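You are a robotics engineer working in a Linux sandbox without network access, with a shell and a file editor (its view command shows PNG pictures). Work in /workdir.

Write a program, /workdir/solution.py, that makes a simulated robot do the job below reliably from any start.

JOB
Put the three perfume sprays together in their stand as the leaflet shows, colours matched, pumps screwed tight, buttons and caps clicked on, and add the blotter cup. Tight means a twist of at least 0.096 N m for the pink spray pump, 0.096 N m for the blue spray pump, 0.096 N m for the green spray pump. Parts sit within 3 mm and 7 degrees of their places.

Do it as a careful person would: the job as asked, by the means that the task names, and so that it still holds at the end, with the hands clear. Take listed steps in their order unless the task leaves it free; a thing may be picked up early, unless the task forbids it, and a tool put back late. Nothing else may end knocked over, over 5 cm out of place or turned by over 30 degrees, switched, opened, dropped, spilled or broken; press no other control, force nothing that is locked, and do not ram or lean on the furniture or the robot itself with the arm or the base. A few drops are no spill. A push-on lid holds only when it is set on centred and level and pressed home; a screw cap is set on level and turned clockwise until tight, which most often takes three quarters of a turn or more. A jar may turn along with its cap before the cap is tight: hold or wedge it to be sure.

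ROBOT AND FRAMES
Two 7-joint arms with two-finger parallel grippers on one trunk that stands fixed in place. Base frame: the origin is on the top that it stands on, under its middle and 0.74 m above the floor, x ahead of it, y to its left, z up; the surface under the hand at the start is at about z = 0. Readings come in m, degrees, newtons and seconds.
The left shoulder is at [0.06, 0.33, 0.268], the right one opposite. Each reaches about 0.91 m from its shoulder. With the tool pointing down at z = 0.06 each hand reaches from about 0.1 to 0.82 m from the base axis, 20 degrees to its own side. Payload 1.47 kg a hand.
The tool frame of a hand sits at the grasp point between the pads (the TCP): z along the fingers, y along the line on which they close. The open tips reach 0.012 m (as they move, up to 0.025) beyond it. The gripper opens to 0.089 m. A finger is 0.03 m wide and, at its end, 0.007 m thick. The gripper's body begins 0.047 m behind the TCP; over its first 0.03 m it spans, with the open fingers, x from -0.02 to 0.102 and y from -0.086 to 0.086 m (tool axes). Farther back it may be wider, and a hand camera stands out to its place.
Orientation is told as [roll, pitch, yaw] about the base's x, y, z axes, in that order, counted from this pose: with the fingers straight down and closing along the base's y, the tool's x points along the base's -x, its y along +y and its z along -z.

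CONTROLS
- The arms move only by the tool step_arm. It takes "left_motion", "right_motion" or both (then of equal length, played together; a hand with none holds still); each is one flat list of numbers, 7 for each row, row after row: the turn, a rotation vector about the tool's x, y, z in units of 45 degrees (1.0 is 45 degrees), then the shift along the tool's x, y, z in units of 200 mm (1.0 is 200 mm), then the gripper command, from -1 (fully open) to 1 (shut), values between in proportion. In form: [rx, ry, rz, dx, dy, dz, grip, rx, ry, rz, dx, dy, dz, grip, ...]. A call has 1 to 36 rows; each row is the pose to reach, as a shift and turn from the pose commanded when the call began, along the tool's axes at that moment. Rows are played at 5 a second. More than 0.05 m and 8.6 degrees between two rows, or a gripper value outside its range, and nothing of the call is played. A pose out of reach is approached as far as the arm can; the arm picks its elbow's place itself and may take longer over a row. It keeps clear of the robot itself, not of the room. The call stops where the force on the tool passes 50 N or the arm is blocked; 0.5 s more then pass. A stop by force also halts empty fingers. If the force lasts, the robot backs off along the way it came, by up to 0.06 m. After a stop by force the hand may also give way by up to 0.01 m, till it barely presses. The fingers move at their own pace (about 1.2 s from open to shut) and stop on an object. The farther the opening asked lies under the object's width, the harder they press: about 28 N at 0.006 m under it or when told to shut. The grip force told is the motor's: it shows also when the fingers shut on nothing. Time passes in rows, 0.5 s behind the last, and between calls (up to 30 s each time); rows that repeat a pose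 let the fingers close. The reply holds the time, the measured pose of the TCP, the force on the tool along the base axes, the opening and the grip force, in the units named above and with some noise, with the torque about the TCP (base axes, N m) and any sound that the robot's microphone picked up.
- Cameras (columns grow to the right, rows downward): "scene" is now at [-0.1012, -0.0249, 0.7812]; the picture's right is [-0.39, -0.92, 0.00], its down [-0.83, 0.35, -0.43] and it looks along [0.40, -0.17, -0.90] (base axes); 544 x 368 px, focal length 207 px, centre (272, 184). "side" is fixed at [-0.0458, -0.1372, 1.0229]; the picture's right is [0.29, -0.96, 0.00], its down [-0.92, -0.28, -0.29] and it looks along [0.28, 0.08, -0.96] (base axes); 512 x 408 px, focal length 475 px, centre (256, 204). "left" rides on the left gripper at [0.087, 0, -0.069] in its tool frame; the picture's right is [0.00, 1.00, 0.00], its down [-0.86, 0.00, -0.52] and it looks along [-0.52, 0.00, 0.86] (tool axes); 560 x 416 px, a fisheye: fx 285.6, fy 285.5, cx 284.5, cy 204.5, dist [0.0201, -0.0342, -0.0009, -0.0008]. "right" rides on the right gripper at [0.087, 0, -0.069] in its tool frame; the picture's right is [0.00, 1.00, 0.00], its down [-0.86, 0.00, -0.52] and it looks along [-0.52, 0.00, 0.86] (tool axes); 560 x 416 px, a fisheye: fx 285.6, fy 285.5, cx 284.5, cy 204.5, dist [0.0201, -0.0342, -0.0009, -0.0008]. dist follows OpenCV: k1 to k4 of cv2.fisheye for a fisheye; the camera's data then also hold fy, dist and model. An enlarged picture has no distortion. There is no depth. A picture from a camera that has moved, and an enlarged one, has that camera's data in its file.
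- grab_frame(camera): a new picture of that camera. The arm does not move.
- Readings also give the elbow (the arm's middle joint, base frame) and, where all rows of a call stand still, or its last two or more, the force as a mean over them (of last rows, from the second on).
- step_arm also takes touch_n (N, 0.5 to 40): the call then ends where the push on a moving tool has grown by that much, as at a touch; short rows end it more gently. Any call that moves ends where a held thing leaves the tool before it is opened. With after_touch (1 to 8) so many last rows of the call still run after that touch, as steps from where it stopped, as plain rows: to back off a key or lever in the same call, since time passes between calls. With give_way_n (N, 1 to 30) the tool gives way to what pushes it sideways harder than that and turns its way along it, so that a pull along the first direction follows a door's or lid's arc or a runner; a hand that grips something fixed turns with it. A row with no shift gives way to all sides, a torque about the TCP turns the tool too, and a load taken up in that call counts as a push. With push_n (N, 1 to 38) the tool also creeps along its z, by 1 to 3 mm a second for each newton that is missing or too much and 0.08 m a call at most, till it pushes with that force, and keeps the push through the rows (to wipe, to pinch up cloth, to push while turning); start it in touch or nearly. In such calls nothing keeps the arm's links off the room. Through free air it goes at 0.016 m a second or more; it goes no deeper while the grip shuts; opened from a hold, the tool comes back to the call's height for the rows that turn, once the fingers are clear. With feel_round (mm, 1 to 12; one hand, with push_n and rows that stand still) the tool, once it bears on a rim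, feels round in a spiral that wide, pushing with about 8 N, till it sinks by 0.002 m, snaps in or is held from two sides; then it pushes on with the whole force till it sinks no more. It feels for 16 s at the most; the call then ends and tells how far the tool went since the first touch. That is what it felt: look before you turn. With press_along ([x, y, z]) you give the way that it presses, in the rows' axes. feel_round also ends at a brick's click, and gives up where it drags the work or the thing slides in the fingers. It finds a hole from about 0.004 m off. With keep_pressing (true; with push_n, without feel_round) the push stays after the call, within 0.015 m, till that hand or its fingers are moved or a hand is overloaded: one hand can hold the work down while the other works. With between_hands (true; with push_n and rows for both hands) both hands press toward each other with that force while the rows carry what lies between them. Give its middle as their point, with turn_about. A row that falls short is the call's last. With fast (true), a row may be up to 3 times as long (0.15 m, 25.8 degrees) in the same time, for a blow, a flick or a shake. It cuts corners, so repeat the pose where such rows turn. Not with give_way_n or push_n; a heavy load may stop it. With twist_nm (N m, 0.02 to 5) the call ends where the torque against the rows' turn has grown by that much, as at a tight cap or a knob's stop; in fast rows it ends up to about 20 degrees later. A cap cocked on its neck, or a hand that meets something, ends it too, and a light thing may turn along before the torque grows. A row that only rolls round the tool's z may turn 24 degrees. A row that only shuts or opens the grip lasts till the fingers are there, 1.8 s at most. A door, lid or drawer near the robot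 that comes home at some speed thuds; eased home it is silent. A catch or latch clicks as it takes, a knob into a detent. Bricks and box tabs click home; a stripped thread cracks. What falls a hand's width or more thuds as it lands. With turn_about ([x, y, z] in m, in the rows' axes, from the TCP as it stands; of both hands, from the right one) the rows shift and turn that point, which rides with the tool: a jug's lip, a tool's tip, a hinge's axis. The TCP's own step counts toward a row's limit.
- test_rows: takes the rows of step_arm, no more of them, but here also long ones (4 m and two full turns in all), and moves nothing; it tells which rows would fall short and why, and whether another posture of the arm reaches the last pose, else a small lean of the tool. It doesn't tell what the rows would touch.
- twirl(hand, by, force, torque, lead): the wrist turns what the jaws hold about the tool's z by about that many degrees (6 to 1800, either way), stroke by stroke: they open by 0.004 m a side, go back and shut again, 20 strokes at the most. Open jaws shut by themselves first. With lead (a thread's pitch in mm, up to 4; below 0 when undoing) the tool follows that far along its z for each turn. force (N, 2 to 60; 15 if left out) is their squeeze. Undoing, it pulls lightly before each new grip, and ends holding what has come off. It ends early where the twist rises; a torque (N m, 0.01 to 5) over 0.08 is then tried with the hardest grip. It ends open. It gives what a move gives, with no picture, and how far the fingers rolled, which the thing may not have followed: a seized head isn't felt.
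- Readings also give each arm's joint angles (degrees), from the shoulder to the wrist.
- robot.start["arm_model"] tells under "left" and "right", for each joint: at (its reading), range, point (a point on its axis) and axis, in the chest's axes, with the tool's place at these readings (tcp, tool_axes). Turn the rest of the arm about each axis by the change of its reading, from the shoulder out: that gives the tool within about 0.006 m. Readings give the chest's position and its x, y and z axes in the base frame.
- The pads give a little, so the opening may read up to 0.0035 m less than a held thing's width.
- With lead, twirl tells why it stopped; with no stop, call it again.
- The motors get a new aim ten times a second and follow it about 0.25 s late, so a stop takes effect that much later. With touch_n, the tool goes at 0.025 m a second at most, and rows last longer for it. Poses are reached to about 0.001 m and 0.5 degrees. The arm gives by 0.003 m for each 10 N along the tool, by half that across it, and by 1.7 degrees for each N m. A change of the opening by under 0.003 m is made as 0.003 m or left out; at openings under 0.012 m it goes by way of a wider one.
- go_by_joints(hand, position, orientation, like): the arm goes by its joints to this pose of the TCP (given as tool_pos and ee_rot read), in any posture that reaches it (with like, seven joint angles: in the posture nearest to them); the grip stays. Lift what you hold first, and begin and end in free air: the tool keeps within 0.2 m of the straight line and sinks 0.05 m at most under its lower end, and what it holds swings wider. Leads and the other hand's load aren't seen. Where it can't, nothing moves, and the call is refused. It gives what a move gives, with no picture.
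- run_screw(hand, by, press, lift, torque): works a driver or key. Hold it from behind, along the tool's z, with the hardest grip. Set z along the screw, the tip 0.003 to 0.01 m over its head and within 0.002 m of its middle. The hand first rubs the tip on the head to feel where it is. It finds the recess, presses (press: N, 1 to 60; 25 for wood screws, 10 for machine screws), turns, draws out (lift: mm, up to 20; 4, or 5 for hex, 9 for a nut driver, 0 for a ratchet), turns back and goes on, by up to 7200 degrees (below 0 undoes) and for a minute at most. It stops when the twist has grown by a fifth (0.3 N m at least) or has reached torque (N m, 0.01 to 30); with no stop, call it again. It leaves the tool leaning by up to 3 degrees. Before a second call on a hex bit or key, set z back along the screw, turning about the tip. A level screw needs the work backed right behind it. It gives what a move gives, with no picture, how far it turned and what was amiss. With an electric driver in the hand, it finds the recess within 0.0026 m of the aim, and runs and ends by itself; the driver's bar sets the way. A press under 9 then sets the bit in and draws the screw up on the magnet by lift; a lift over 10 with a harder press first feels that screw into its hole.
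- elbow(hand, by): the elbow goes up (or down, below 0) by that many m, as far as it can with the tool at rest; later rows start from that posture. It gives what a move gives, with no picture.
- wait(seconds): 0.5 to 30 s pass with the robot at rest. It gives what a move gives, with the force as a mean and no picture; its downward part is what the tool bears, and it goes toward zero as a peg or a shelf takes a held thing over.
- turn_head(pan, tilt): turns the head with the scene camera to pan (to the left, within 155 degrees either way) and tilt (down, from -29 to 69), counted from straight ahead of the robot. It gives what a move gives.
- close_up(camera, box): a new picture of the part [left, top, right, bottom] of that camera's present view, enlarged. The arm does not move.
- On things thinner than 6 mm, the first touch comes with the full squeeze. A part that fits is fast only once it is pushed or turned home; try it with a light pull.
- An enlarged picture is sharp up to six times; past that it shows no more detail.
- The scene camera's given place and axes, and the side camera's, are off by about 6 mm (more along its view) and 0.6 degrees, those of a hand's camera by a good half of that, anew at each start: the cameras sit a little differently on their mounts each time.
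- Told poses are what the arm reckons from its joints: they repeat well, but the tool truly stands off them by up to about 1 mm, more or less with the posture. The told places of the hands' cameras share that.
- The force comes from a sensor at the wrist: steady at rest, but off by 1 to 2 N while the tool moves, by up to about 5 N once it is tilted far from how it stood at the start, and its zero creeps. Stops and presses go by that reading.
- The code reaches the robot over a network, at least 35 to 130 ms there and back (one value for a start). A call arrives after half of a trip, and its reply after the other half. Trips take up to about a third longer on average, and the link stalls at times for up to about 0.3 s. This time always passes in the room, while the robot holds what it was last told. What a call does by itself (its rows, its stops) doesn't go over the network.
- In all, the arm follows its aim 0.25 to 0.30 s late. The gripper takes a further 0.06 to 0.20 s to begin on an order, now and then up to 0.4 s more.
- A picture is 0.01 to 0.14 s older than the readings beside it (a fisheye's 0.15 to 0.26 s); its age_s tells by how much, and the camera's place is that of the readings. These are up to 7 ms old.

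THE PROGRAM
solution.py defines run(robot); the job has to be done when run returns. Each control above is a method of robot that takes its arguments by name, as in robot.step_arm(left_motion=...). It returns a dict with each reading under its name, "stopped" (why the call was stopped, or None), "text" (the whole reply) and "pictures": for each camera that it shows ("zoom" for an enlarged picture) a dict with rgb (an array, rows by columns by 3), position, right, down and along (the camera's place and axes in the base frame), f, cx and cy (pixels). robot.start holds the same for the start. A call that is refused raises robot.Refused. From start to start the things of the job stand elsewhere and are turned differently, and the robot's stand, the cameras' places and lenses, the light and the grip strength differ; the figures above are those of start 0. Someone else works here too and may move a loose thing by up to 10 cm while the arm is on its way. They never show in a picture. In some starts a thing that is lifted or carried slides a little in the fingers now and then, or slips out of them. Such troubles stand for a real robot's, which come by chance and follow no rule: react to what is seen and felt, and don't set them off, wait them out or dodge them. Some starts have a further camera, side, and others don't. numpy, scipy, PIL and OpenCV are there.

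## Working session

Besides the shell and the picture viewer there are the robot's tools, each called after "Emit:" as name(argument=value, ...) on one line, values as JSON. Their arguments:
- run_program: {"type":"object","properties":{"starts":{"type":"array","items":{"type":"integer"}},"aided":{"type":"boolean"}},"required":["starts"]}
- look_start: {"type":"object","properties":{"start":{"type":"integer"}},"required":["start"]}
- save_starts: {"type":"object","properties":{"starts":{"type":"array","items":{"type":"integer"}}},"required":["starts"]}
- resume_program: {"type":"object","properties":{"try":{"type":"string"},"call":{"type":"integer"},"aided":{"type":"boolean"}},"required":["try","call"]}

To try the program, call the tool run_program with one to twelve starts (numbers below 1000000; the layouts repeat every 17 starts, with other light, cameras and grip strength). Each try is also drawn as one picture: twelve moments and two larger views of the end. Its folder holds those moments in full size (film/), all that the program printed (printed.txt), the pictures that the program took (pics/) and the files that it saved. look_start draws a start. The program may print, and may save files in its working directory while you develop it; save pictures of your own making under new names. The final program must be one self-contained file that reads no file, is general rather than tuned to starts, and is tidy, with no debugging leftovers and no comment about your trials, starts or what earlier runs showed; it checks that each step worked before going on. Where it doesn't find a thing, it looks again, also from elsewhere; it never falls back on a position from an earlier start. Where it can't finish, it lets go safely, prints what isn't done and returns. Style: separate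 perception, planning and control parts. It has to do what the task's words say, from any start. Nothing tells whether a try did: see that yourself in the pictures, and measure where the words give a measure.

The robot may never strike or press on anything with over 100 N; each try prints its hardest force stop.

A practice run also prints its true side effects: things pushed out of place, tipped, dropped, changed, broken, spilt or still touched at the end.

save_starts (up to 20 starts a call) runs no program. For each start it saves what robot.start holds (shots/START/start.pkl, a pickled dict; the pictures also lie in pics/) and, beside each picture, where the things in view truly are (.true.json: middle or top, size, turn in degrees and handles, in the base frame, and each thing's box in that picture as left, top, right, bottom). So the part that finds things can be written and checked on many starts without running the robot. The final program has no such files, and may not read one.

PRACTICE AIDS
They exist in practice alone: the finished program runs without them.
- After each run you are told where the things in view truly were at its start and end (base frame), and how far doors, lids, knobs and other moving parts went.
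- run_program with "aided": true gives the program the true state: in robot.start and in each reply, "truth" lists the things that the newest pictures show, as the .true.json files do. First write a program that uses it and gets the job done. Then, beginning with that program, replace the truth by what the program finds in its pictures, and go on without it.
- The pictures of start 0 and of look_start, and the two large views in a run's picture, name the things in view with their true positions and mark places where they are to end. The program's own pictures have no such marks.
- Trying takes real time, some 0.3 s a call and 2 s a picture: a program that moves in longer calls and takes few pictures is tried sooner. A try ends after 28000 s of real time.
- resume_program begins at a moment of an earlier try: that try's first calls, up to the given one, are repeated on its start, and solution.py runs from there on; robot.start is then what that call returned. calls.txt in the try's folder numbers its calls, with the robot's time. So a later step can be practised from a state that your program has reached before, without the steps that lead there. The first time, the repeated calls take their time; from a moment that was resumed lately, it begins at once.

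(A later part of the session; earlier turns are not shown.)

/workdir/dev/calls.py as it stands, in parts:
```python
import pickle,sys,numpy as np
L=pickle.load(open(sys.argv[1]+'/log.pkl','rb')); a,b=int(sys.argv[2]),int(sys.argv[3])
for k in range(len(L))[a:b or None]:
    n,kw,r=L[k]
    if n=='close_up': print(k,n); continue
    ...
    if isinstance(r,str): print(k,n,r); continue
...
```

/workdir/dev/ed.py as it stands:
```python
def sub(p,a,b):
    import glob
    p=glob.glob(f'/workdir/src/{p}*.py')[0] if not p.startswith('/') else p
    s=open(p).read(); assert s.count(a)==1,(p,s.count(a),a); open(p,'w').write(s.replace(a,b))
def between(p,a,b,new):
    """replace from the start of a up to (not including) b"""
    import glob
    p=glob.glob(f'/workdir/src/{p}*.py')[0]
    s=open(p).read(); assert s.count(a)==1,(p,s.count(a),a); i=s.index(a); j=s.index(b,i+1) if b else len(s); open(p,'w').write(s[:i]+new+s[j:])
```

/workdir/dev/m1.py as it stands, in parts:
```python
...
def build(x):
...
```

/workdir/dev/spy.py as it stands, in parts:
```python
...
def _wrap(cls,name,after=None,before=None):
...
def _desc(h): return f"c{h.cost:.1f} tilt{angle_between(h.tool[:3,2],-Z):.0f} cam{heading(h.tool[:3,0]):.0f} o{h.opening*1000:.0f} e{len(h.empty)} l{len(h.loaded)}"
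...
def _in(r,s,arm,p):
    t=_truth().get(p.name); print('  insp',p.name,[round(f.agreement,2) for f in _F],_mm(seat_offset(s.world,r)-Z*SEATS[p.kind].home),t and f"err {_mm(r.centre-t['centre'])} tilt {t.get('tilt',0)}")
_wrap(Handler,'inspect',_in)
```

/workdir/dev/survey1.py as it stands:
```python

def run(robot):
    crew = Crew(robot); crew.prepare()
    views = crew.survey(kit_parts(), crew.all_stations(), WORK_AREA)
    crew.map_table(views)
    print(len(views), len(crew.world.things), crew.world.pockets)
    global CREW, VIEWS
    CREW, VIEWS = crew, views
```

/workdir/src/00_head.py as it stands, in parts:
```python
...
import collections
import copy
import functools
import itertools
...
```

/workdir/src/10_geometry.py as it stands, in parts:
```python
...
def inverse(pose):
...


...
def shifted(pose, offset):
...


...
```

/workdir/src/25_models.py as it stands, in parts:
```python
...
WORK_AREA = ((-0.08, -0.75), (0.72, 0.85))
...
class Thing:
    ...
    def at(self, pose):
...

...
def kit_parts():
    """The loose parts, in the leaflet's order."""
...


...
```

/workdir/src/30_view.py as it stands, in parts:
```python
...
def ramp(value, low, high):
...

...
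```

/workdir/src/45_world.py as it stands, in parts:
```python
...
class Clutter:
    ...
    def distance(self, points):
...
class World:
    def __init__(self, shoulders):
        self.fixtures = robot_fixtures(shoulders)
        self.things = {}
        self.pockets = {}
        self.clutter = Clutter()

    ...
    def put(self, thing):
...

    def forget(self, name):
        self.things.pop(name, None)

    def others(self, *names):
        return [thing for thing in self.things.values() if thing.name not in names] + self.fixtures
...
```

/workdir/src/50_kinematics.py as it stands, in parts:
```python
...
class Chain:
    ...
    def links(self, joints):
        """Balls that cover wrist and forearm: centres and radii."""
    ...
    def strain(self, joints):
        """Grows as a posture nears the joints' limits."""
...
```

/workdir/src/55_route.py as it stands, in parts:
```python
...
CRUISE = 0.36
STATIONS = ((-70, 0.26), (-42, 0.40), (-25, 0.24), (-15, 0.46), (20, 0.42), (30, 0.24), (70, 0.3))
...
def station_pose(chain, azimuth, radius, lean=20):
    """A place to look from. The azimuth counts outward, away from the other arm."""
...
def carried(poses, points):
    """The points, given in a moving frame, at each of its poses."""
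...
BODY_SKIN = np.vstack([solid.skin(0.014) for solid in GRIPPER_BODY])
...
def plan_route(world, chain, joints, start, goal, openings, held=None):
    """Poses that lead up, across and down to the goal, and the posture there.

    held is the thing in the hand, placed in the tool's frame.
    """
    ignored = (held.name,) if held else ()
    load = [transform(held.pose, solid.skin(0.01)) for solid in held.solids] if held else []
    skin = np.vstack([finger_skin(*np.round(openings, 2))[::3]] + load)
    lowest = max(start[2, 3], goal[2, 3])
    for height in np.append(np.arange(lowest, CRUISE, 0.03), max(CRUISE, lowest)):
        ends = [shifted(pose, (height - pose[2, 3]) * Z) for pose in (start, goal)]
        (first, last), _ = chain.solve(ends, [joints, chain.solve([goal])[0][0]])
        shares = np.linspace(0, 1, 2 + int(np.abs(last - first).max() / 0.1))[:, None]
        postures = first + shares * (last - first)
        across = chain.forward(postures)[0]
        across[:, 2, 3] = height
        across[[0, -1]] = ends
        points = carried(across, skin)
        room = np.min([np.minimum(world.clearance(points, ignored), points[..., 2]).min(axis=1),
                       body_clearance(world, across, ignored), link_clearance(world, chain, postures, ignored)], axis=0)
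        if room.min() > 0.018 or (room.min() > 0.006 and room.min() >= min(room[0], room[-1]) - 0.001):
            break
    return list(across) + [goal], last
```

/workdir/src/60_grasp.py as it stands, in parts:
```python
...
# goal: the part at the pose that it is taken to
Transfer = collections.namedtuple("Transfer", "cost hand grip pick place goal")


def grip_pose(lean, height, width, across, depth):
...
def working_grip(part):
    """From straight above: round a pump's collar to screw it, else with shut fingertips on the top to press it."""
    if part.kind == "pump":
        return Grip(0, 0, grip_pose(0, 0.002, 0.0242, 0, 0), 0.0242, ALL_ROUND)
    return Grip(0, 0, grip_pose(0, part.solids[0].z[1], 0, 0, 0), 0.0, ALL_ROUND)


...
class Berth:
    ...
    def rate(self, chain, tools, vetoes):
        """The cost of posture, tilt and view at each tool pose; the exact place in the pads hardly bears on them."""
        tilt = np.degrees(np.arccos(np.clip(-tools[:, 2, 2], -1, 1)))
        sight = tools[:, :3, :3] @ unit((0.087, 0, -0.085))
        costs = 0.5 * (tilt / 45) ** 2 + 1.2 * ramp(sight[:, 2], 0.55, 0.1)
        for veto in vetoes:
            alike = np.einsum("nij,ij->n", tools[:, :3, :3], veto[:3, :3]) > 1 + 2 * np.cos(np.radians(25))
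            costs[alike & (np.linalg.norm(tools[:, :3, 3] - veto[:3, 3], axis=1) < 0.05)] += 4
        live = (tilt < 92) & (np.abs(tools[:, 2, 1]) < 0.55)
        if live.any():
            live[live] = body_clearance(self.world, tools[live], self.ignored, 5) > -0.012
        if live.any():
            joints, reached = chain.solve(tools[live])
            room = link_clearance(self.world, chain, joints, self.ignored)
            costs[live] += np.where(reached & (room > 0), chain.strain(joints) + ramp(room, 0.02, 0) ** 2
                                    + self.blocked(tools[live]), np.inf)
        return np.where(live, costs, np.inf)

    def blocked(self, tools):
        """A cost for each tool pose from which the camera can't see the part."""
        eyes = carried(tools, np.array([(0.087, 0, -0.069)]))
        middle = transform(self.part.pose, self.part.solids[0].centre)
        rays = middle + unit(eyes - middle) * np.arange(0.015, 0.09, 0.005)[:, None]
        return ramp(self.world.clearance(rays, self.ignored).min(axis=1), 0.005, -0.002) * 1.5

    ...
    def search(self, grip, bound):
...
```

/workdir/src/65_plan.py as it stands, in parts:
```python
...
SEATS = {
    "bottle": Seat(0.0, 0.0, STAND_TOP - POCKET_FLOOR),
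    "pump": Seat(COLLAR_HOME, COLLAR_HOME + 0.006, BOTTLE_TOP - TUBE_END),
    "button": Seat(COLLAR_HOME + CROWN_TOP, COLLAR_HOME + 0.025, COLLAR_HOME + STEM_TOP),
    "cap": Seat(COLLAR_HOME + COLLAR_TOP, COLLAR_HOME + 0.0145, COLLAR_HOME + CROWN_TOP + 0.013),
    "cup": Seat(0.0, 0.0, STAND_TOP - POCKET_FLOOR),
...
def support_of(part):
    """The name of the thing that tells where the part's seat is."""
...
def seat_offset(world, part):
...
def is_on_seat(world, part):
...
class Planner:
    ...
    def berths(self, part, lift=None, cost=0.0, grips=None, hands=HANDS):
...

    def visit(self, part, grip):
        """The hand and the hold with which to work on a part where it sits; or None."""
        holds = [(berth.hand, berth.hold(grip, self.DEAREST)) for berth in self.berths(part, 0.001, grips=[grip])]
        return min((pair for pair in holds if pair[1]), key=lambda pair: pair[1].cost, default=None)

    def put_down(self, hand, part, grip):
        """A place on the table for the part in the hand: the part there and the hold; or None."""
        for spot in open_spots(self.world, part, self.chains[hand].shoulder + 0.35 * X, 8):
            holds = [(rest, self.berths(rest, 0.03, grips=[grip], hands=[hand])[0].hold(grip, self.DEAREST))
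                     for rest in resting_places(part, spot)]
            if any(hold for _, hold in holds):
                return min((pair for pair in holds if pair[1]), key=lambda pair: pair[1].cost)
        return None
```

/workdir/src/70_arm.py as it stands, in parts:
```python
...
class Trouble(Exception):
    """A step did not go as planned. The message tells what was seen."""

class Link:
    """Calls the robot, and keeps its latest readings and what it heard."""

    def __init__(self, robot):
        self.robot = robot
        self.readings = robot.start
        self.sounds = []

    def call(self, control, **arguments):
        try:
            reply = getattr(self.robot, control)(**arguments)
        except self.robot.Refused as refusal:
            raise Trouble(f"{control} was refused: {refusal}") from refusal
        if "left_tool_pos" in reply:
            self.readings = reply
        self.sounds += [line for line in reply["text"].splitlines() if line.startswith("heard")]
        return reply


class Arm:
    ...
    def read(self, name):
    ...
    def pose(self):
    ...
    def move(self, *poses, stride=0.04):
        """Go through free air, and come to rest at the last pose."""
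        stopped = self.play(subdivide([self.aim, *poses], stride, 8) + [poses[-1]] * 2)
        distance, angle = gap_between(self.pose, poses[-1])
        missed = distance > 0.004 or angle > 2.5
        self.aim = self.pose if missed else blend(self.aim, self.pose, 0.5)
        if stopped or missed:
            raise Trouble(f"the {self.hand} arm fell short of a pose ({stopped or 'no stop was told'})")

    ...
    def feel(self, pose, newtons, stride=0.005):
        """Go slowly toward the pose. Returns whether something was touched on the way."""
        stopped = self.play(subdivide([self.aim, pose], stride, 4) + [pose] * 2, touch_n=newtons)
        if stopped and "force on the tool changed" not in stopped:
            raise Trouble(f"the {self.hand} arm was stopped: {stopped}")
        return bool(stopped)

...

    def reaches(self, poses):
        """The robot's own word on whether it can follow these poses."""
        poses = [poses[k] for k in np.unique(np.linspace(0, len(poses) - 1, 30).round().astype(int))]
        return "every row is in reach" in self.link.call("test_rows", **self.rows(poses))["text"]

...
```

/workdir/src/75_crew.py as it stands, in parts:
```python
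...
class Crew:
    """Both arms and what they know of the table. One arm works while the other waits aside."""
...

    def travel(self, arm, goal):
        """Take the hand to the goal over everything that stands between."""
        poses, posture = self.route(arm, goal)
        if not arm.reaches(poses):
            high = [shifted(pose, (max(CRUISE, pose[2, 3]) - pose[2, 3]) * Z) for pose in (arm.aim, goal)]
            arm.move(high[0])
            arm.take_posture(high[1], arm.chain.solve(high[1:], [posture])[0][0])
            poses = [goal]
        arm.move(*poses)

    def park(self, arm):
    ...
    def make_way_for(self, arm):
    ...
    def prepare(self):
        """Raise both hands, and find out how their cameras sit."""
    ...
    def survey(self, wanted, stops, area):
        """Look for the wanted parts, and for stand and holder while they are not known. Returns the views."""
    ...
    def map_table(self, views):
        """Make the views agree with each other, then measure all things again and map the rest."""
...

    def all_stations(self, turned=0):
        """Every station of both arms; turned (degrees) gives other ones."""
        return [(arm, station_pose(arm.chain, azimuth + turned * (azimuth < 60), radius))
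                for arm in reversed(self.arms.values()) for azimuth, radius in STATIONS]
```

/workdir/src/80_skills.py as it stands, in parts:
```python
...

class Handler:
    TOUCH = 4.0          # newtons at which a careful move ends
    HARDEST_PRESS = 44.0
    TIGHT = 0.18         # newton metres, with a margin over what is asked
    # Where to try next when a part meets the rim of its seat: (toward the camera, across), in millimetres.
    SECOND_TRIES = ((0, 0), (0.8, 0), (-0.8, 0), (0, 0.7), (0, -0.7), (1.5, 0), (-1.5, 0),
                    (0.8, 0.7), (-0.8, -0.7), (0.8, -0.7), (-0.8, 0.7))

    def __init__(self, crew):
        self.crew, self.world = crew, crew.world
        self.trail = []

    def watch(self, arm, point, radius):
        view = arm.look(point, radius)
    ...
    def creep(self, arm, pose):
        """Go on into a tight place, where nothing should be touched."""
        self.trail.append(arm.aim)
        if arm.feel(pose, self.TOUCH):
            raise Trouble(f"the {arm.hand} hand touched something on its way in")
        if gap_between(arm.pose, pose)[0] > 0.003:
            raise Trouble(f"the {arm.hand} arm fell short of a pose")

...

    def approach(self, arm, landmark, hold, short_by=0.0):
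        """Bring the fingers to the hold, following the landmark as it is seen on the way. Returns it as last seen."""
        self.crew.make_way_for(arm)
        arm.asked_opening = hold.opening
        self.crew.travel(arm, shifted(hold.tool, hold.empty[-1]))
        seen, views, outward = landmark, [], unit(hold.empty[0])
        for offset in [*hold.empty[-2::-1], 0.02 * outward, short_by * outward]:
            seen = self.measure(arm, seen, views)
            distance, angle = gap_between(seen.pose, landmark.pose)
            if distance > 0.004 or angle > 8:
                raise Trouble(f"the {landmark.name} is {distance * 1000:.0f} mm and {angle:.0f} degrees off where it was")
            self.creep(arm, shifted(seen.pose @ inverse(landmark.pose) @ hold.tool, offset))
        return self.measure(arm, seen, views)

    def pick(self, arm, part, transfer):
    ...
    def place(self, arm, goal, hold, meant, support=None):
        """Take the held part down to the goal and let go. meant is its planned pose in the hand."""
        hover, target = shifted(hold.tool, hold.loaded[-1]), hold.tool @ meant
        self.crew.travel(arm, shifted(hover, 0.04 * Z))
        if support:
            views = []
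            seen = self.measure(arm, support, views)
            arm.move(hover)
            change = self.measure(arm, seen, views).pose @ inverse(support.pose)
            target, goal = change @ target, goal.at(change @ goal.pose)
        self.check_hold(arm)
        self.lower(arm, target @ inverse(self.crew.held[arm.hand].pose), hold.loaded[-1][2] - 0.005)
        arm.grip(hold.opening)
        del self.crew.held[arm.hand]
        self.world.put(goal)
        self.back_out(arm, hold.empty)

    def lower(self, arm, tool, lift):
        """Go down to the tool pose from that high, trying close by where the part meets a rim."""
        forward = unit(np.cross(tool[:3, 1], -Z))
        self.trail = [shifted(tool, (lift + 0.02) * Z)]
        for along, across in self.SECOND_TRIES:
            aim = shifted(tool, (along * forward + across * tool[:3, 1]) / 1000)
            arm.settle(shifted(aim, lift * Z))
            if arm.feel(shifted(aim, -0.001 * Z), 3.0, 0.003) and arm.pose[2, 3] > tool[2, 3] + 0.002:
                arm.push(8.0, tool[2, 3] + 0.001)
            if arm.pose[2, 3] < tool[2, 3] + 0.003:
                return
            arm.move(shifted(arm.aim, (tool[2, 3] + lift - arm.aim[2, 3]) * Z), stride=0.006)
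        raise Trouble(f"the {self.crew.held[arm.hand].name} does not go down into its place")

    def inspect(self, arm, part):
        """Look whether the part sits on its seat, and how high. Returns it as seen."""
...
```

```bash
cd /workdir && export OMP_NUM_THREADS=1
PYTHONPATH=dev python3 - <<'E'
from ed import *
between('55','    lowest = max(start[2, 3], goal[2, 3])','        (first, last)','''    levels = np.array([start[2, 3], np.clip(start[2, 3], goal[2, 3], goal[2, 3] + 0.06)])
    for height in np.append(np.arange(levels.min(), CRUISE, 0.03), CRUISE):
        heights = np.maximum(levels, height)
        ends = [shifted(pose, (z - pose[2, 3]) * Z) for pose, z in zip((start, goal), heights)]
''')
sub('55','across[:, 2, 3] = height','across[:, 2, 3] = np.linspace(*heights, len(across))')
sub('60','''            costs[live] += np.where(reached & (room > 0), chain.strain(joints) + ramp(room, 0.02, 0) ** 2
                                    + self.blocked(tools[live]), np.inf)
''','''            costs[live] += np.where(reached & (room > 0), chain.strain(joints) + ramp(room, 0.02, 0) ** 2
                                    + self.blocked(tools[live]) + self.trespass(chain, joints, tools[live]), np.inf)
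''')
sub('60','''    def blocked(self, tools):''','''    def trespass(self, chain, joints, tools):
        """A cost for coming near the other arm's base, which the robot gives a wide berth."""
        centres, radii = chain.links(joints)
        base = max(self.world.fixtures[1:], key=lambda base: np.linalg.norm(base.centre - chain.shoulder))
        room = np.minimum((base.distance(centres) - radii).min(axis=1), base.distance(carried(tools, BODY_SKIN[::5])).min(axis=1))
        return 5 * ramp(room, 0.11, 0.02) ** 2

    def blocked(self, tools):''')
sub('60','part.solids[0].z[1], 0, 0, 0)','part.vertices[:, 2].max(), 0, 0, 0)')
sub('70','''class Link:''','''class Blocked(Trouble):
    """An arm did not get to where it was sent."""


class Link:''')
sub('70','''raise Trouble(f"the {self.hand} arm fell short''','''raise Blocked(f"the {self.hand} arm fell short''')
s=open('/workdir/src/70_arm.py').read().replace('raise Trouble(f"the {self.hand} arm was stopped','raise Blocked(f"the {self.hand} arm was stopped').replace('raise Trouble(f"{control} was refused','raise Blocked(f"{control} was refused'); open('/workdir/src/70_arm.py','w').write(s)
sub('75','''    def travel(self, arm, goal):''','''    def first_out_of_reach(self, arm, holds):
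        """The first of the holds that the robot says it can't get to, taking them one after the other; or None."""
        poses, joints = [arm.aim], arm.joints
        for hold in holds:
            above = shifted(hold.tool, hold.loaded[-1] + 0.04 * Z)
            route, joints = plan_route(self.world, arm.chain, joints, poses[-1], above, (hold.opening,))
            poses += route
            if not arm.reaches(poses, shifted(hold.tool, hold.empty[-1]), hold.tool):
                return hold
        return None

    def travel(self, arm, goal):''')
between('70','    def reaches(self','        return "every row','''    def reaches(self, route, *last):
        """The robot's own word on whether it can follow the route and go on to the last poses."""
        poses = [route[k] for k in np.unique(np.linspace(0, len(route) - 1, 32).round().astype(int))] + list(last)
''')
sub('75','''    def all_stations(self, turned=0):
        """Every station of both arms; turned (degrees) gives other ones."""
        return [(arm, station_pose(arm.chain, azimuth + turned * (azimuth < 60), radius))
                for arm in reversed(self.arms.values()) for azimuth, radius in STATIONS]
''','''    def stations(self, turned=0, near=None):
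        """Every station of both arms, or those near a place. turned (degrees) gives other ones."""
        stops = [(arm, station_pose(arm.chain, azimuth + turned * (azimuth < 60), radius))
                 for arm in reversed(self.arms.values()) for azimuth, radius in STATIONS]
        if near is None:
            return stops
        nearest = np.argsort([np.linalg.norm(pose[:3, 3] - near) for _, pose in stops])
        return [stops[k] for k in sorted(nearest[:6])]
''')
s=open('/workdir/src/80_skills.py').read().replace('raise Trouble(f"the {arm.hand} ','raise Blocked(f"the {arm.hand} ').replace('raise Trouble(f"the {self.crew.held','raise Blocked(f"the {self.crew.held'); open('/workdir/src/80_skills.py','w').write(s)
sub('80','''        self.trail = []

    def watch(''','''        self.trail = []          # poses by which the hand can get out of where it is, the last one first
        self.heading_for = None  # the hold that the hand is on its way to

    def watch(''')
sub('80','''    def approach(self''','''    def retreat(self, arm):
        """After trouble: back the way the hand came, and a little higher."""
        trail, self.trail = self.trail[::-1] or [arm.aim], []
        arm.move(*trail, shifted(trail[-1], np.clip(CRUISE - trail[-1][2, 3], 0, 0.04) * Z), stride=0.012)

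    def approach(self''')
sub('80','''        arm.asked_opening = hold.opening
''','''        self.heading_for, arm.asked_opening = hold, hold.opening
''')
sub('80','''        hover, target = shifted''','''        self.heading_for = hold
        hover, target = shifted''')
sub('45','''    def forget(self, name):
        self.things.pop(name, None)
''','''    def forget(self, name):
        if name in self.things:
            self.last_seen[name] = self.things.pop(name)
''')
sub('45','''        self.things = {}
''','''        self.things, self.last_seen = {}, {}
''')
E
cat > src/90_job.py <<'E'


# ----------------------------------------------------------------------------
# The job
# ----------------------------------------------------------------------------

class Job:
    TRIES = 10

    def __init__(self, robot):
        self.crew = Crew(robot)
        self.world = self.crew.world
        self.planner = Planner(self.world, {hand: arm.chain for hand, arm in self.crew.arms.items()})
        self.handler = Handler(self.crew)
        self.carrying = None     # the transfer under way, and the part's planned pose in the hand
        self.done = set()

    @property
    def arm(self):
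        return self.crew.arms[self.planner.busy_hand]

    def take_stock(self):
        self.crew.prepare()
        views = []
        for turned in (0, 12, -12):
            missing = [part for part in kit_parts() if part.name not in self.world]
            if missing or not self.world.pockets:
                views += self.crew.survey(missing, self.crew.stations(turned), WORK_AREA)
        self.crew.map_table(views)

    def vetted(self, make_plan, holds_of):
        """A plan that the robot says it can follow, if need be the best one that it has doubts about."""
        vetoes = self.planner.vetoes
        for _ in range(8):
            plan = make_plan()
            if not plan:
                raise Trouble("no safe way to do the next step was found")
            self.planner.busy_hand = plan.hand
            self.crew.make_way_for(self.arm)
            doubtful = self.crew.first_out_of_reach(self.arm, holds_of(plan))
            if not doubtful or any(np.allclose(doubtful.tool, veto) for veto in vetoes[plan.hand]):
                break
            vetoes[plan.hand].append(doubtful.tool)
        return plan

    def visit(self, part):
        return self.vetted(lambda: self.planner.visit(part), lambda visit: [visit.hold]).hold

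    def carry(self, part):
        transfer = self.vetted(lambda: self.planner.transfer(part), lambda plan: [plan.pick, plan.place])
        to_seat, meant = is_on_seat(self.world, transfer.goal), inverse(transfer.pick.tool) @ part.pose
        self.carrying = transfer.grip, meant
        self.handler.pick(self.arm, part, transfer)
        self.handler.place(self.arm, transfer.goal, transfer.place, meant, self.world[support_of(part)] if to_seat else None)
        if to_seat:
            self.handler.inspect(self.arm, self.world[part.name])

    def fasten(self, part):
        hold = self.visit(part)
        felt = (self.handler.screw if part.kind == "pump" else self.handler.press)(self.arm, part, hold)
        height = seat_offset(self.world, self.handler.inspect(self.arm, part))[2]
        if not felt or height > SEATS[part.kind].home + 0.0015:
            raise Trouble(f"the {part.name} is not fast yet")

    def find_again(self, model):
        """Look for a part on its seat if it was there last, then round where it was, then everywhere."""
        last = self.world.last_seen.get(model.name)
        for _ in range(2 if last and is_on_seat(self.world, last) else 0):
            hold = self.visit(last)
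            self.crew.travel(self.arm, shifted(hold.tool, hold.empty[-1]))
            with contextlib.suppress(Mislaid):
                return self.handler.inspect(self.arm, last)
            self.planner.vetoes[self.arm.hand].append(hold.tool)
        searches = [(self.crew.stations(near=last.centre), (last.centre - 0.2, last.centre + 0.2))] if last else []
        for stops, area in searches + [(self.crew.stations(turned), WORK_AREA) for turned in (12, -12)]:
            self.crew.survey([model], stops, area)
            if model.name in self.world:
                return self.world[model.name]
        raise Missing(f"the {model.name} is nowhere to be seen")

    def find_stand_again(self):
        """Measure the stand afresh, and move along what sits in it."""
        world = self.world
        old, pockets = world["stand"], world.pockets
        seated = [world[part.name] for part in kit_parts() if part.name in world and support_of(part) in world
                  and is_on_seat(world, world[part.name])]
        for thing in seated + [old]:
            world.forget(thing.name)
        world.pockets = {}
        for stops in (self.crew.stations(near=old.centre), self.crew.stations(12)):
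            if not world.pockets:
                self.crew.survey([], stops, WORK_AREA)
        if not world.pockets:
            world.pockets = pockets
            world.put(old)
        for part in seated:
            world.put(part.at(world["stand"].pose @ inverse(old.pose) @ part.pose))

    def put_down(self):
        """Set what the hand holds down in an open place, or note where it was lost."""
        arm, (grip, meant) = self.arm, self.carrying
        held = self.crew.held[arm.hand]
        if arm.opening > grip.width - 0.004:
            plan = self.planner.put_down(arm.hand, held.at(arm.pose @ held.pose), grip)
            if not plan:
                raise Trouble(f"no place to set the {held.name} down was found")
            return self.handler.place(arm, *plan, meant)
        del self.crew.held[arm.hand]
        self.world.last_seen[held.name] = held.at(arm.pose @ held.pose)

    def recover(self, trouble):
        print(f"Trouble: {trouble}.")
        if isinstance(trouble, Blocked) and self.handler.heading_for:
            self.planner.vetoes[self.arm.hand].append(self.handler.heading_for.tool)
        self.handler.heading_for = None
        self.handler.retreat(self.arm)
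        if self.crew.held:
            self.put_down()
        if isinstance(trouble, Mislaid):
            if trouble.thing.kind == "stand" or trouble.thing.name in self.done:
                self.find_stand_again()
            else:
                self.world.forget(trouble.thing.name)

    def advance(self, model):
        """Take the next step with one part. Returns whether the part is fitted."""
        part = self.world[model.name] if model.name in self.world else self.find_again(model)
        if not is_on_seat(self.world, part):
            self.carry(part)
            return False
        if support_of(part) != "stand":
            self.fasten(part)
        return True

    def fit(self, model):
        trouble = None
        for _ in range(self.TRIES):
            try:
                if trouble:
                    self.recover(trouble)
                trouble = None
                if self.advance(model):
                    return self.done.add(model.name)
            except Missing as missing:
                return print(f"Trouble: {missing}.")
            except Trouble as latest:
                trouble = latest

    def do(self):
        self.take_stock()
        for model in kit_parts():
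            self.fit(model)
            if model.name not in self.done:
                return
        for arm in self.crew.arms.values():
            self.crew.park(arm)


def run(robot):
    Job(robot).do()
E
PYTHONPATH=dev python3 - <<'E'
from ed import *
sub('00','import copy\n','import contextlib\nimport copy\n')
sub('80','''class Handler:''','''class Missing(Trouble):
    """A thing was not found, wherever the cameras looked."""


class Handler:''')
between('65','    def visit(self','    def put_down','''    def visit(self, part):
        """The hand and the hold with which to work on a part where it sits; or None."""
        grip = working_grip(part)
        visits = [Visit(berth.hand, berth.hold(grip, self.DEAREST)) for berth in self.berths(part, 0.001, grips=[grip])]
        return min((visit for visit in visits if visit.hold), key=lambda visit: visit.hold.cost, default=None)

''')
sub('60','''Transfer = collections.namedtuple("Transfer", "cost hand grip pick place goal")
''','''Transfer = collections.namedtuple("Transfer", "cost hand grip pick place goal")
Visit = collections.namedtuple("Visit", "hand hold")
''')
sub('/workdir/dev/spy.py','[round(f.agreement,2) for f in _F]',"' '.join(f'{f.agreement:.2f}' for f in _F)")
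E
sed -i 's/all_stations/stations/' dev/survey1.py; cat >> dev/spy.py <<'E'
_wrap(Crew,'first_out_of_reach',lambda r,s,arm,h: r and print('  VETO',[x is r for x in h],_L.log[-1][2]['text'][:150]))
_wrap(Planner,'visit',lambda r,s,p: r and print('VISIT',p.name,r.hand,_desc(r.hold)))
E
python3 dev/build.py dev/spy.py && python3 -c "import solution"
```

```text
(no output)
```

Emit:
run_program(starts=[17,18], aided=true)

```text
start 17: the program ran to its end; ended at 1693 s after 1150 calls; force stops 0; side effects: none; picture: runs/022_start17/film.png
truly, at the start (base frame, m): marble perfume stand middle [0.264, -0.039, 0.014], turned -91.0 degrees; pink perfume bottle middle [0.17, 0.154, 0.031], turned -72.0 degrees; blue perfume bottle middle [0.189, 0.094, 0.031], turned 40.0 degrees; green perfume bottle middle [0.359, 0.218, 0.031], turned 145.0 degrees; blotter cup middle [0.155, -0.216, 0.042], turned 121.0 degrees; pink spray pump middle [0.391, -0.346, 0.012], turned 102.0 degrees; pink spray button middle [0.436, -0.032, 0.007], turned 153.0 degrees; pink spray cap middle [0.386, 0.026, 0.014], turned 84.0 degrees; blue spray pump middle [0.165, 0.019, 0.012], turned 129.0 degrees; blue spray button middle [0.186, -0.17, 0.007], turned -105.0 degrees; blue spray cap middle [0.153, 0.252, 0.014], turned 29.0 degrees; green spray pump middle [0.184, -0.286, 0.012], turned 33.0 degrees; green spray button middle [0.307, -0.391, 0.007], turned 161.0 degrees; green spray cap middle [0.454, 0.251, 0.014], turned -77.0 degrees; pump holder middle [0.328, -0.25, 0.025], turned -87.0 degrees; perfume spray leaflet middle [0.571, -0.009, 0.133], turned -86.0 degrees
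truly, at the end (base frame, m): marble perfume stand middle [0.264, -0.039, 0.014], turned -91.0 degrees; pink perfume bottle middle [0.265, 0.053, 0.043], turned -91.0 degrees; blue perfume bottle middle [0.264, -0.008, 0.043], turned 89.0 degrees; green perfume bottle middle [0.263, -0.07, 0.043], turned 89.0 degrees; blotter cup middle [0.263, -0.132, 0.054], turned 70.0 degrees; pink spray pump middle [0.265, 0.053, 0.062], turned -53.0 degrees; pink spray button middle [0.265, 0.053, 0.092], turned -99.0 degrees; pink spray cap middle [0.265, 0.053, 0.091], turned 70.0 degrees; blue spray pump middle [0.264, -0.008, 0.062], turned 43.0 degrees; blue spray button middle [0.264, -0.008, 0.092], turned 117.0 degrees; blue spray cap middle [0.264, -0.008, 0.091], turned 69.0 degrees; green spray pump middle [0.263, -0.07, 0.062], turned 2.0 degrees; green spray button middle [0.263, -0.07, 0.092], turned -93.0 degrees; green spray cap middle [0.263, -0.07, 0.091], turned -125.0 degrees; stepped side middle [0.215, 0.72, 0.083], turned -90.0 degrees; stepped side middle [0.215, 0.675, 0.083], turned -90.0 degrees

start 18: the program ran to its end; ended at 1295 s after 821 calls; force stops 0; side effects: none; picture: runs/022_start18/film.png
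truly, at the start (base frame, m): marble perfume stand middle [0.325, -0.145, 0.014], turned -90.0 degrees; pink perfume bottle middle [0.424, -0.275, 0.031], turned -89.0 degrees; blue perfume bottle middle [0.413, -0.161, 0.031], turned -125.0 degrees; green perfume bottle middle [0.237, -0.029, 0.031], turned -108.0 degrees; blotter cup middle [0.186, -0.393, 0.042], turned -177.0 degrees; pink spray pump middle [0.229, -0.276, 0.012], turned -7.0 degrees; pink spray button middle [0.206, 0.053, 0.007], turned 24.0 degrees; pink spray cap middle [0.359, 0.091, 0.014], turned 67.0 degrees; blue spray pump middle [0.258, -0.204, 0.012], turned 111.0 degrees; blue spray button middle [0.165, -0.252, 0.007], turned 133.0 degrees; blue spray cap middle [0.156, 0.007, 0.014], turned -74.0 degrees; green spray pump middle [0.177, -0.081, 0.012], turned 56.0 degrees; green spray button middle [0.156, 0.076, 0.007], turned 98.0 degrees; green spray cap middle [0.357, 0.212, 0.014], turned -6.0 degrees; perfume spray leaflet middle [0.604, -0.04, 0.133], turned -93.0 degrees; powder brush middle [0.445, -0.567, 0.034], turned -90.0 degrees
truly, at the end (base frame, m): marble perfume stand middle [0.325, -0.145, 0.014], turned -90.0 degrees; pink perfume bottle middle [0.325, -0.052, 0.043], turned -89.0 degrees; blue perfume bottle middle [0.325, -0.114, 0.043], turned -90.0 degrees; green perfume bottle middle [0.325, -0.175, 0.043], turned -90.0 degrees; blotter cup middle [0.186, -0.393, 0.042], turned -177.0 degrees; pink spray pump middle [0.325, -0.052, 0.062], turned 111.0 degrees; pink spray button middle [0.325, -0.052, 0.092], turned 7.0 degrees; pink spray cap middle [0.325, -0.052, 0.091], turned -6.0 degrees; blue spray pump middle [0.325, -0.114, 0.062],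 turned 20.0 degrees; blue spray button middle [0.325, -0.114, 0.093], turned 127.0 degrees; blue spray cap middle [0.325, -0.114, 0.091], turned -37.0 degrees; green spray pump middle [0.325, -0.175, 0.062], turned 166.0 degrees; green spray button middle [0.325, -0.175, 0.092], turned 53.0 degrees; green spray cap middle [0.324, -0.175, 0.092], turned -39.0 degrees; pump holder middle [0.32, -0.34, 0.025], turned -90.0 degrees; perfume spray leaflet middle [0.604, -0.04, 0.133], turned -93.0 degrees
```

```bash
cd /workdir; cat > dev/show.py <<'E'
import sys,re
skip=sys.argv[2] if len(sys.argv)>2 else '^$'
for l in open(sys.argv[1]+'/dev.txt'):
    if not re.search(skip,l): print(re.sub(r' +',' ',l.rstrip())[:170])
E
python3 dev/show.py runs/022_start18 'meas|hold|bottle' | head -120
```

```text
[234] AIM error [0.2,0.3]
[236] feel True short by [0.0,0.5,1.0] F [-1. -1. 3.]
[258] AIM error [0.1,0.0]
[262] feel True short by [0.5,0.1,1.1] F [-0.3 -0.7 2.3]
[290] AIM error [-0.1,0.0]
[292] feel True short by [0.5,-0.3,13.9] F [-0.1 -0.2 -0.2]
[299] push 8.0 0.2 over floor -0.2 []
[302] PLAN pink pump left 2.3 lean90 w24 u0 v5 to[0.253 0.155 0.012] | c1.5 tilt15 cam-7 o38 e1 l1 | c0.4 tilt15 cam-120 o38 e1 l1 t None
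[319] AIM error [-146.5,165.4]
[321] feel False short by [-0.0,-0.6,1.1] F [-0.1 0.4 2.4]
[323] PLAN pink pump right 5.6 lean-60 w24 u0 v3 to[ 0.326 -0.052 0.074] | c0.4 tilt30 cam60 o38 e1 l1 | c4.0 tilt60 cam105 o38 e1 l1 t 356.5
[349] AIM error [0.3,-0.1]
[352] feel False short by [0.2,0.2,0.2] F [ 0.1 -0.4 -0.3]
[355] insp pink pump 0.61 0.27 0.73 [-0.0,0.0,6.4] err [-0.1,-1.5,-0.2] tilt 0
[355] VISIT pink pump right c0.2 tilt0 cam44 o38 e1 l1
[365] twirl True t: 502.8
[368] insp pink pump 0.94 0.46 0.44 [0.0,-0.0,-0.1] err [1.2,0.6,-0.7] tilt 0
[368] PLAN blue pump right 2.9 lean-90 w24 u-3 v5 to[0.253 0.155 0.012] | c2.4 tilt15 cam-159 o30 e1 l1 | c0.0 tilt0 cam60 o38 e1 l1 t None
[387] AIM error [199.8,-196.5]
[389] feel False short by [0.3,-0.0,1.2] F [-0.5 0. 2.2]
[391] PLAN blue pump right 0.4 lean-90 w24 u0 v5 to[0.303 0.305 0.012] | c0.0 tilt0 cam60 o38 e1 l1 | c0.1 tilt15 cam60 o38 e1 l1 t 576.3
[407] AIM error [352.5,-229.9]
[409] feel True short by [-0.0,-0.1,1.0] F [-1.6 -0.1 2.4]
[411] PLAN blue pump right 3.9 lean-30 w24 u-6 v3 to[ 0.326 -0.113 0.07 ] | c1.5 tilt60 cam60 o38 e1 l1 | c1.0 tilt30 cam30 o38 e1 l1 t 616.6
[432] AIM error [0.4,0.5]
[434] feel True short by [0.1,0.1,1.1] F [-0.4 0.2 1.2]
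[437] insp blue pump 0.98 0.51 0.96 [0.0,0.0,6.4] err [0.3,0.0,-0.2] tilt 0
[437] VISIT blue pump right c0.3 tilt0 cam45 o38 e1 l1
[446] twirl True t: 732.7
[449] insp blue pump 0.79 0.57 0.56 [-0.0,-0.0,0.9] err [0.9,0.9,0.4] tilt 0
[449] PLAN green pump left 5.8 lean75 w24 u-9 v5 to[ 0.326 -0.176 0.07 ] | c0.6 tilt15 cam56 o38 e1 l1 | c4.2 tilt75 cam-15 o38 e1 l1 t None
[474] AIM error [1.5,0.5]
[476] feel False short by [-0.3,-0.2,0.8] F [-1.2 0.4 2.5]
[479] insp green pump 0.82 0.98 0.98 [0.0,0.0,6.4] err [-0.3,-0.6,-0.2] tilt 0
[479] VISIT green pump left c0.2 tilt0 cam-61 o38 e1 l1
[489] twirl True t: 884.0
[492] insp green pump 0.94 0.97 0.97 [0.0,-0.0,-0.1] err [0.2,1.2,-0.6] tilt 0
[492] PLAN pink button right 1.3 lean0 w13 u0 v5 to[ 0.326 -0.051 0.089] | c0.2 tilt0 cam64 o27 e1 l1 | c0.2 tilt0 cam46 o27 e1 l1 t None
[517] AIM error [0.1,-0.5]
[519] feel True short by [0.5,0.2,4.4] F [-0.4 0.1 0.5]
[524] push 8.0 9.0 over floor 1.4 []
[527] insp pink button 1.00 1.00 1.00 [-0.0,-0.0,6.6] err [0.6,0.3,-0.0] tilt 0
[527] VISIT pink button right c0.0 tilt0 cam46 o0 e1 l1
[536] feel True short by [0.2,0.1,9.0] F [-0.6 -0.2 1.3]
[545] push 44.0 21.9 over floor 4.8 ['heard: snap']
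[547] insp pink button 1.00 1.00 1.00 [-0.0,-0.0,0.6] err [0.5,0.1,-0.0] tilt 1
[547] PLAN blue button right 4.8 lean-30 w13 u12 v3 to[ 0.326 -0.113 0.089] | c2.0 tilt30 cam44 o27 e1 l1 | c1.1 tilt30 cam46 o27 e1 l1 t None
[566] AIM error [-0.3,-0.4]
[568] feel True short by [0.5,0.1,3.5] F [-0.1 -0.5 -0.3]
[572] push 8.0 9.7 over floor 0.2 ['heard: snap']
[575] insp blue button 0.96 0.56 1.00 [0.0,0.0,5.6] err [0.5,0.4,0.0] tilt 0
[575] VISIT blue button right c0.1 tilt0 cam44 o0 e1 l1
[584] feel True short by [0.5,-0.1,8.3] F [-0.4 0. 0.7]
[591] push 44.0 14.5 over floor 5.5 ['heard: snap']
[593] insp blue button 0.89 1.00 1.00 [0.0,0.0,1.5] err [0.8,0.4,-0.1] tilt 1
[593] PLAN green button right 1.3 lean0 w13 u0 v5 to[ 0.325 -0.175 0.089] | c0.0 tilt0 cam74 o27 e1 l1 | c0.3 tilt0 cam31 o27 e1 l1 t None
[612] AIM error [0.1,-0.6]
[614] feel True short by [0.4,-0.0,4.5] F [-0.3 0.4 0.2]
[620] push 8.0 8.7 over floor 1.4 ['heard: snap']
[623] insp green button 0.79 0.98 0.98 [0.0,0.0,6.6] err [-0.0,-0.5,-0.0] tilt 0
[623] VISIT green button left c0.2 tilt0 cam-61 o0 e1 l1
[637] feel True short by [0.3,-0.1,8.8] F [0.3 0.2 1. ]
[648] push 44.0 23.6 over floor 4.5 ['heard: snap']
[650] insp green button 0.79 1.00 1.00 [-0.0,0.0,0.2] err [0.5,-0.3,-0.4] tilt 1
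[650] PLAN pink cap left 0.4 lean0 w24 u0 v10 to[ 0.326 -0.052 0.079] | c0.0 tilt0 cam-41 o38 e1 l1 | c0.2 tilt0 cam-119 o38 e1 l1 t None
[669] AIM error [-0.5,-0.5]
[671] feel True short by [0.0,-0.4,0.8] F [0.8 0.2 1.6]
[674] insp pink cap 0.75 1.00 1.00 [0.0,0.0,1.7] err [0.9,0.1,-0.1] tilt 0
[674] VISIT pink cap left c0.0 tilt0 cam-60 o0 e1 l1
[683] feel True short by [0.3,0.4,4.0] F [0.4 0.5 0.9]
[688] push 44.0 10.4 over floor 5.1 ['heard: snap']
[690] insp pink cap 0.85 1.00 1.00 [-0.0,0.0,0.3] err [0.6,0.6,-0.5] tilt 0
[690] PLAN blue cap left 0.7 lean0 w24 u0 v9 to[ 0.326 -0.114 0.079] | c0.2 tilt0 cam-79 o38 e1 l1 | c0.2 tilt0 cam-60 o38 e1 l1 t None
[709] AIM error [-1.1,0.5]
[711] feel False short by [-0.1,0.5,1.1] F [1. 0.2 1.6]
[714] insp blue cap 0.60 0.93 0.93 [-0.0,0.0,-0.7] err [-1.0,2.0,-2.5] tilt 0
[714] VISIT blue cap left c0.8 tilt0 cam-172 o0 e1 l1
[724] feel True short by [0.4,-0.3,3.8] F [ 0.2 -0.4 1. ]
[732] push 44.0 21.5 over floor 4.8 ['heard: snap']
[734] insp blue cap 0.82 0.94 0.94 [0.0,0.0,0.7] err [0.2,1.0,-0.1] tilt 0
[734] PLAN green cap left 0.6 lean0 w24 u0 v10 to[ 0.325 -0.175 0.079] | c0.3 tilt0 cam-27 o38 e1 l1 | c0.2 tilt0 cam-57 o38 e1 l1 t None
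[742] Trouble: the green cap is 0 mm and 18 degrees off where it was.
[743] PLAN green cap left 0.6 lean0 w24 u0 v10 to[ 0.325 -0.175 0.079] | c0.3 tilt0 cam-14 o38 e1 l1 | c0.2 tilt0 cam-57 o38 e1 l1 t 1215.5
[748] Trouble: the green cap is 0 mm and 15 degrees off where it was.
[749] PLAN green cap left 0.6 lean0 w24 u0 v10 to[ 0.325 -0.175 0.079] | c0.3 tilt0 cam-14 o38 e1 l1 | c0.2 tilt0 cam-57 o38 e1 l1 t 1221.0
[756] Trouble: the green cap is 0 mm and 8 degrees off where it was.
[757] PLAN green cap left 0.6 lean0 w24 u0 v10 to[ 0.325 -0.175 0.079] | c0.3 tilt0 cam-23 o38 e1 l1 | c0.2 tilt0 cam-57 o38 e1 l1 t 1229.7
[762] Trouble: the green cap is 0 mm and 11 degrees off where it was.
[763] PLAN green cap left 0.6 lean0 w24 u0 v10 to[ 0.325 -0.175 0.079] | c0.3 tilt0 cam-19 o38 e1 l1 | c0.2 tilt0 cam-57 o38 e1 l1 t 1235.0
[768] Trouble: the green cap is 0 mm and 12 degrees off where it was.
[769] PLAN green cap left 0.6 lean0 w24 u0 v10 to[ 0.325 -0.175 0.079] | c0.3 tilt0 cam-16 o38 e1 l1 | c0.2 tilt0 cam-57 o38 e1 l1 t 1240.2
[774] Trouble: the green cap is 0 mm and 14 degrees off where it was.
[775] PLAN green cap left 0.6 lean0 w24 u0 v10 to[ 0.325 -0.175 0.079] | c0.3 tilt0 cam-15 o38 e1 l1 | c0.2 tilt0 cam-57 o38 e1 l1 t 1245.7
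[782] Trouble: the green cap is 0 mm and 12 degrees off where it was.
[783] PLAN green cap left 0.6 lean0 w24 u0 v10 to[ 0.325 -0.175 0.079] | c0.3 tilt0 cam-28 o38 e1 l1 | c0.2 tilt0 cam-57 o38 e1 l1 t 1254.5
[790] Trouble: the green cap is 0 mm and 17 degrees off where it was.
[791] PLAN green cap left 0.6 lean0 w24 u0 v10 to[ 0.325 -0.175 0.079] | c0.3 tilt0 cam-15 o38 e1 l1 | c0.2 tilt0 cam-57 o38 e1 l1 t 1263.4
[796] Trouble: the green cap is 0 mm and 8 degrees off where it was.
[797] PLAN green cap left 0.6 lean0 w24 u0 v10 to[ 0.325 -0.175 0.079] | c0.3 tilt0 cam-23 o38 e1 l1 | c0.2 tilt0 cam-57 o38 e1 l1 t 1269.1
[816] AIM error [-0.4,0.7]
[818] feel True short by [0.2,0.3,1.3] F [0.7 0.5 0.7]
[821] insp green cap 0.75 1.00 1.00 [-0.0,0.0,1.6] err [1.3,0.4,-0.2] tilt 0
[821] real s 1497 {'step_arm': 739, 'test_rows': 96, 'close_up': 236, 'twirl': 239}
```

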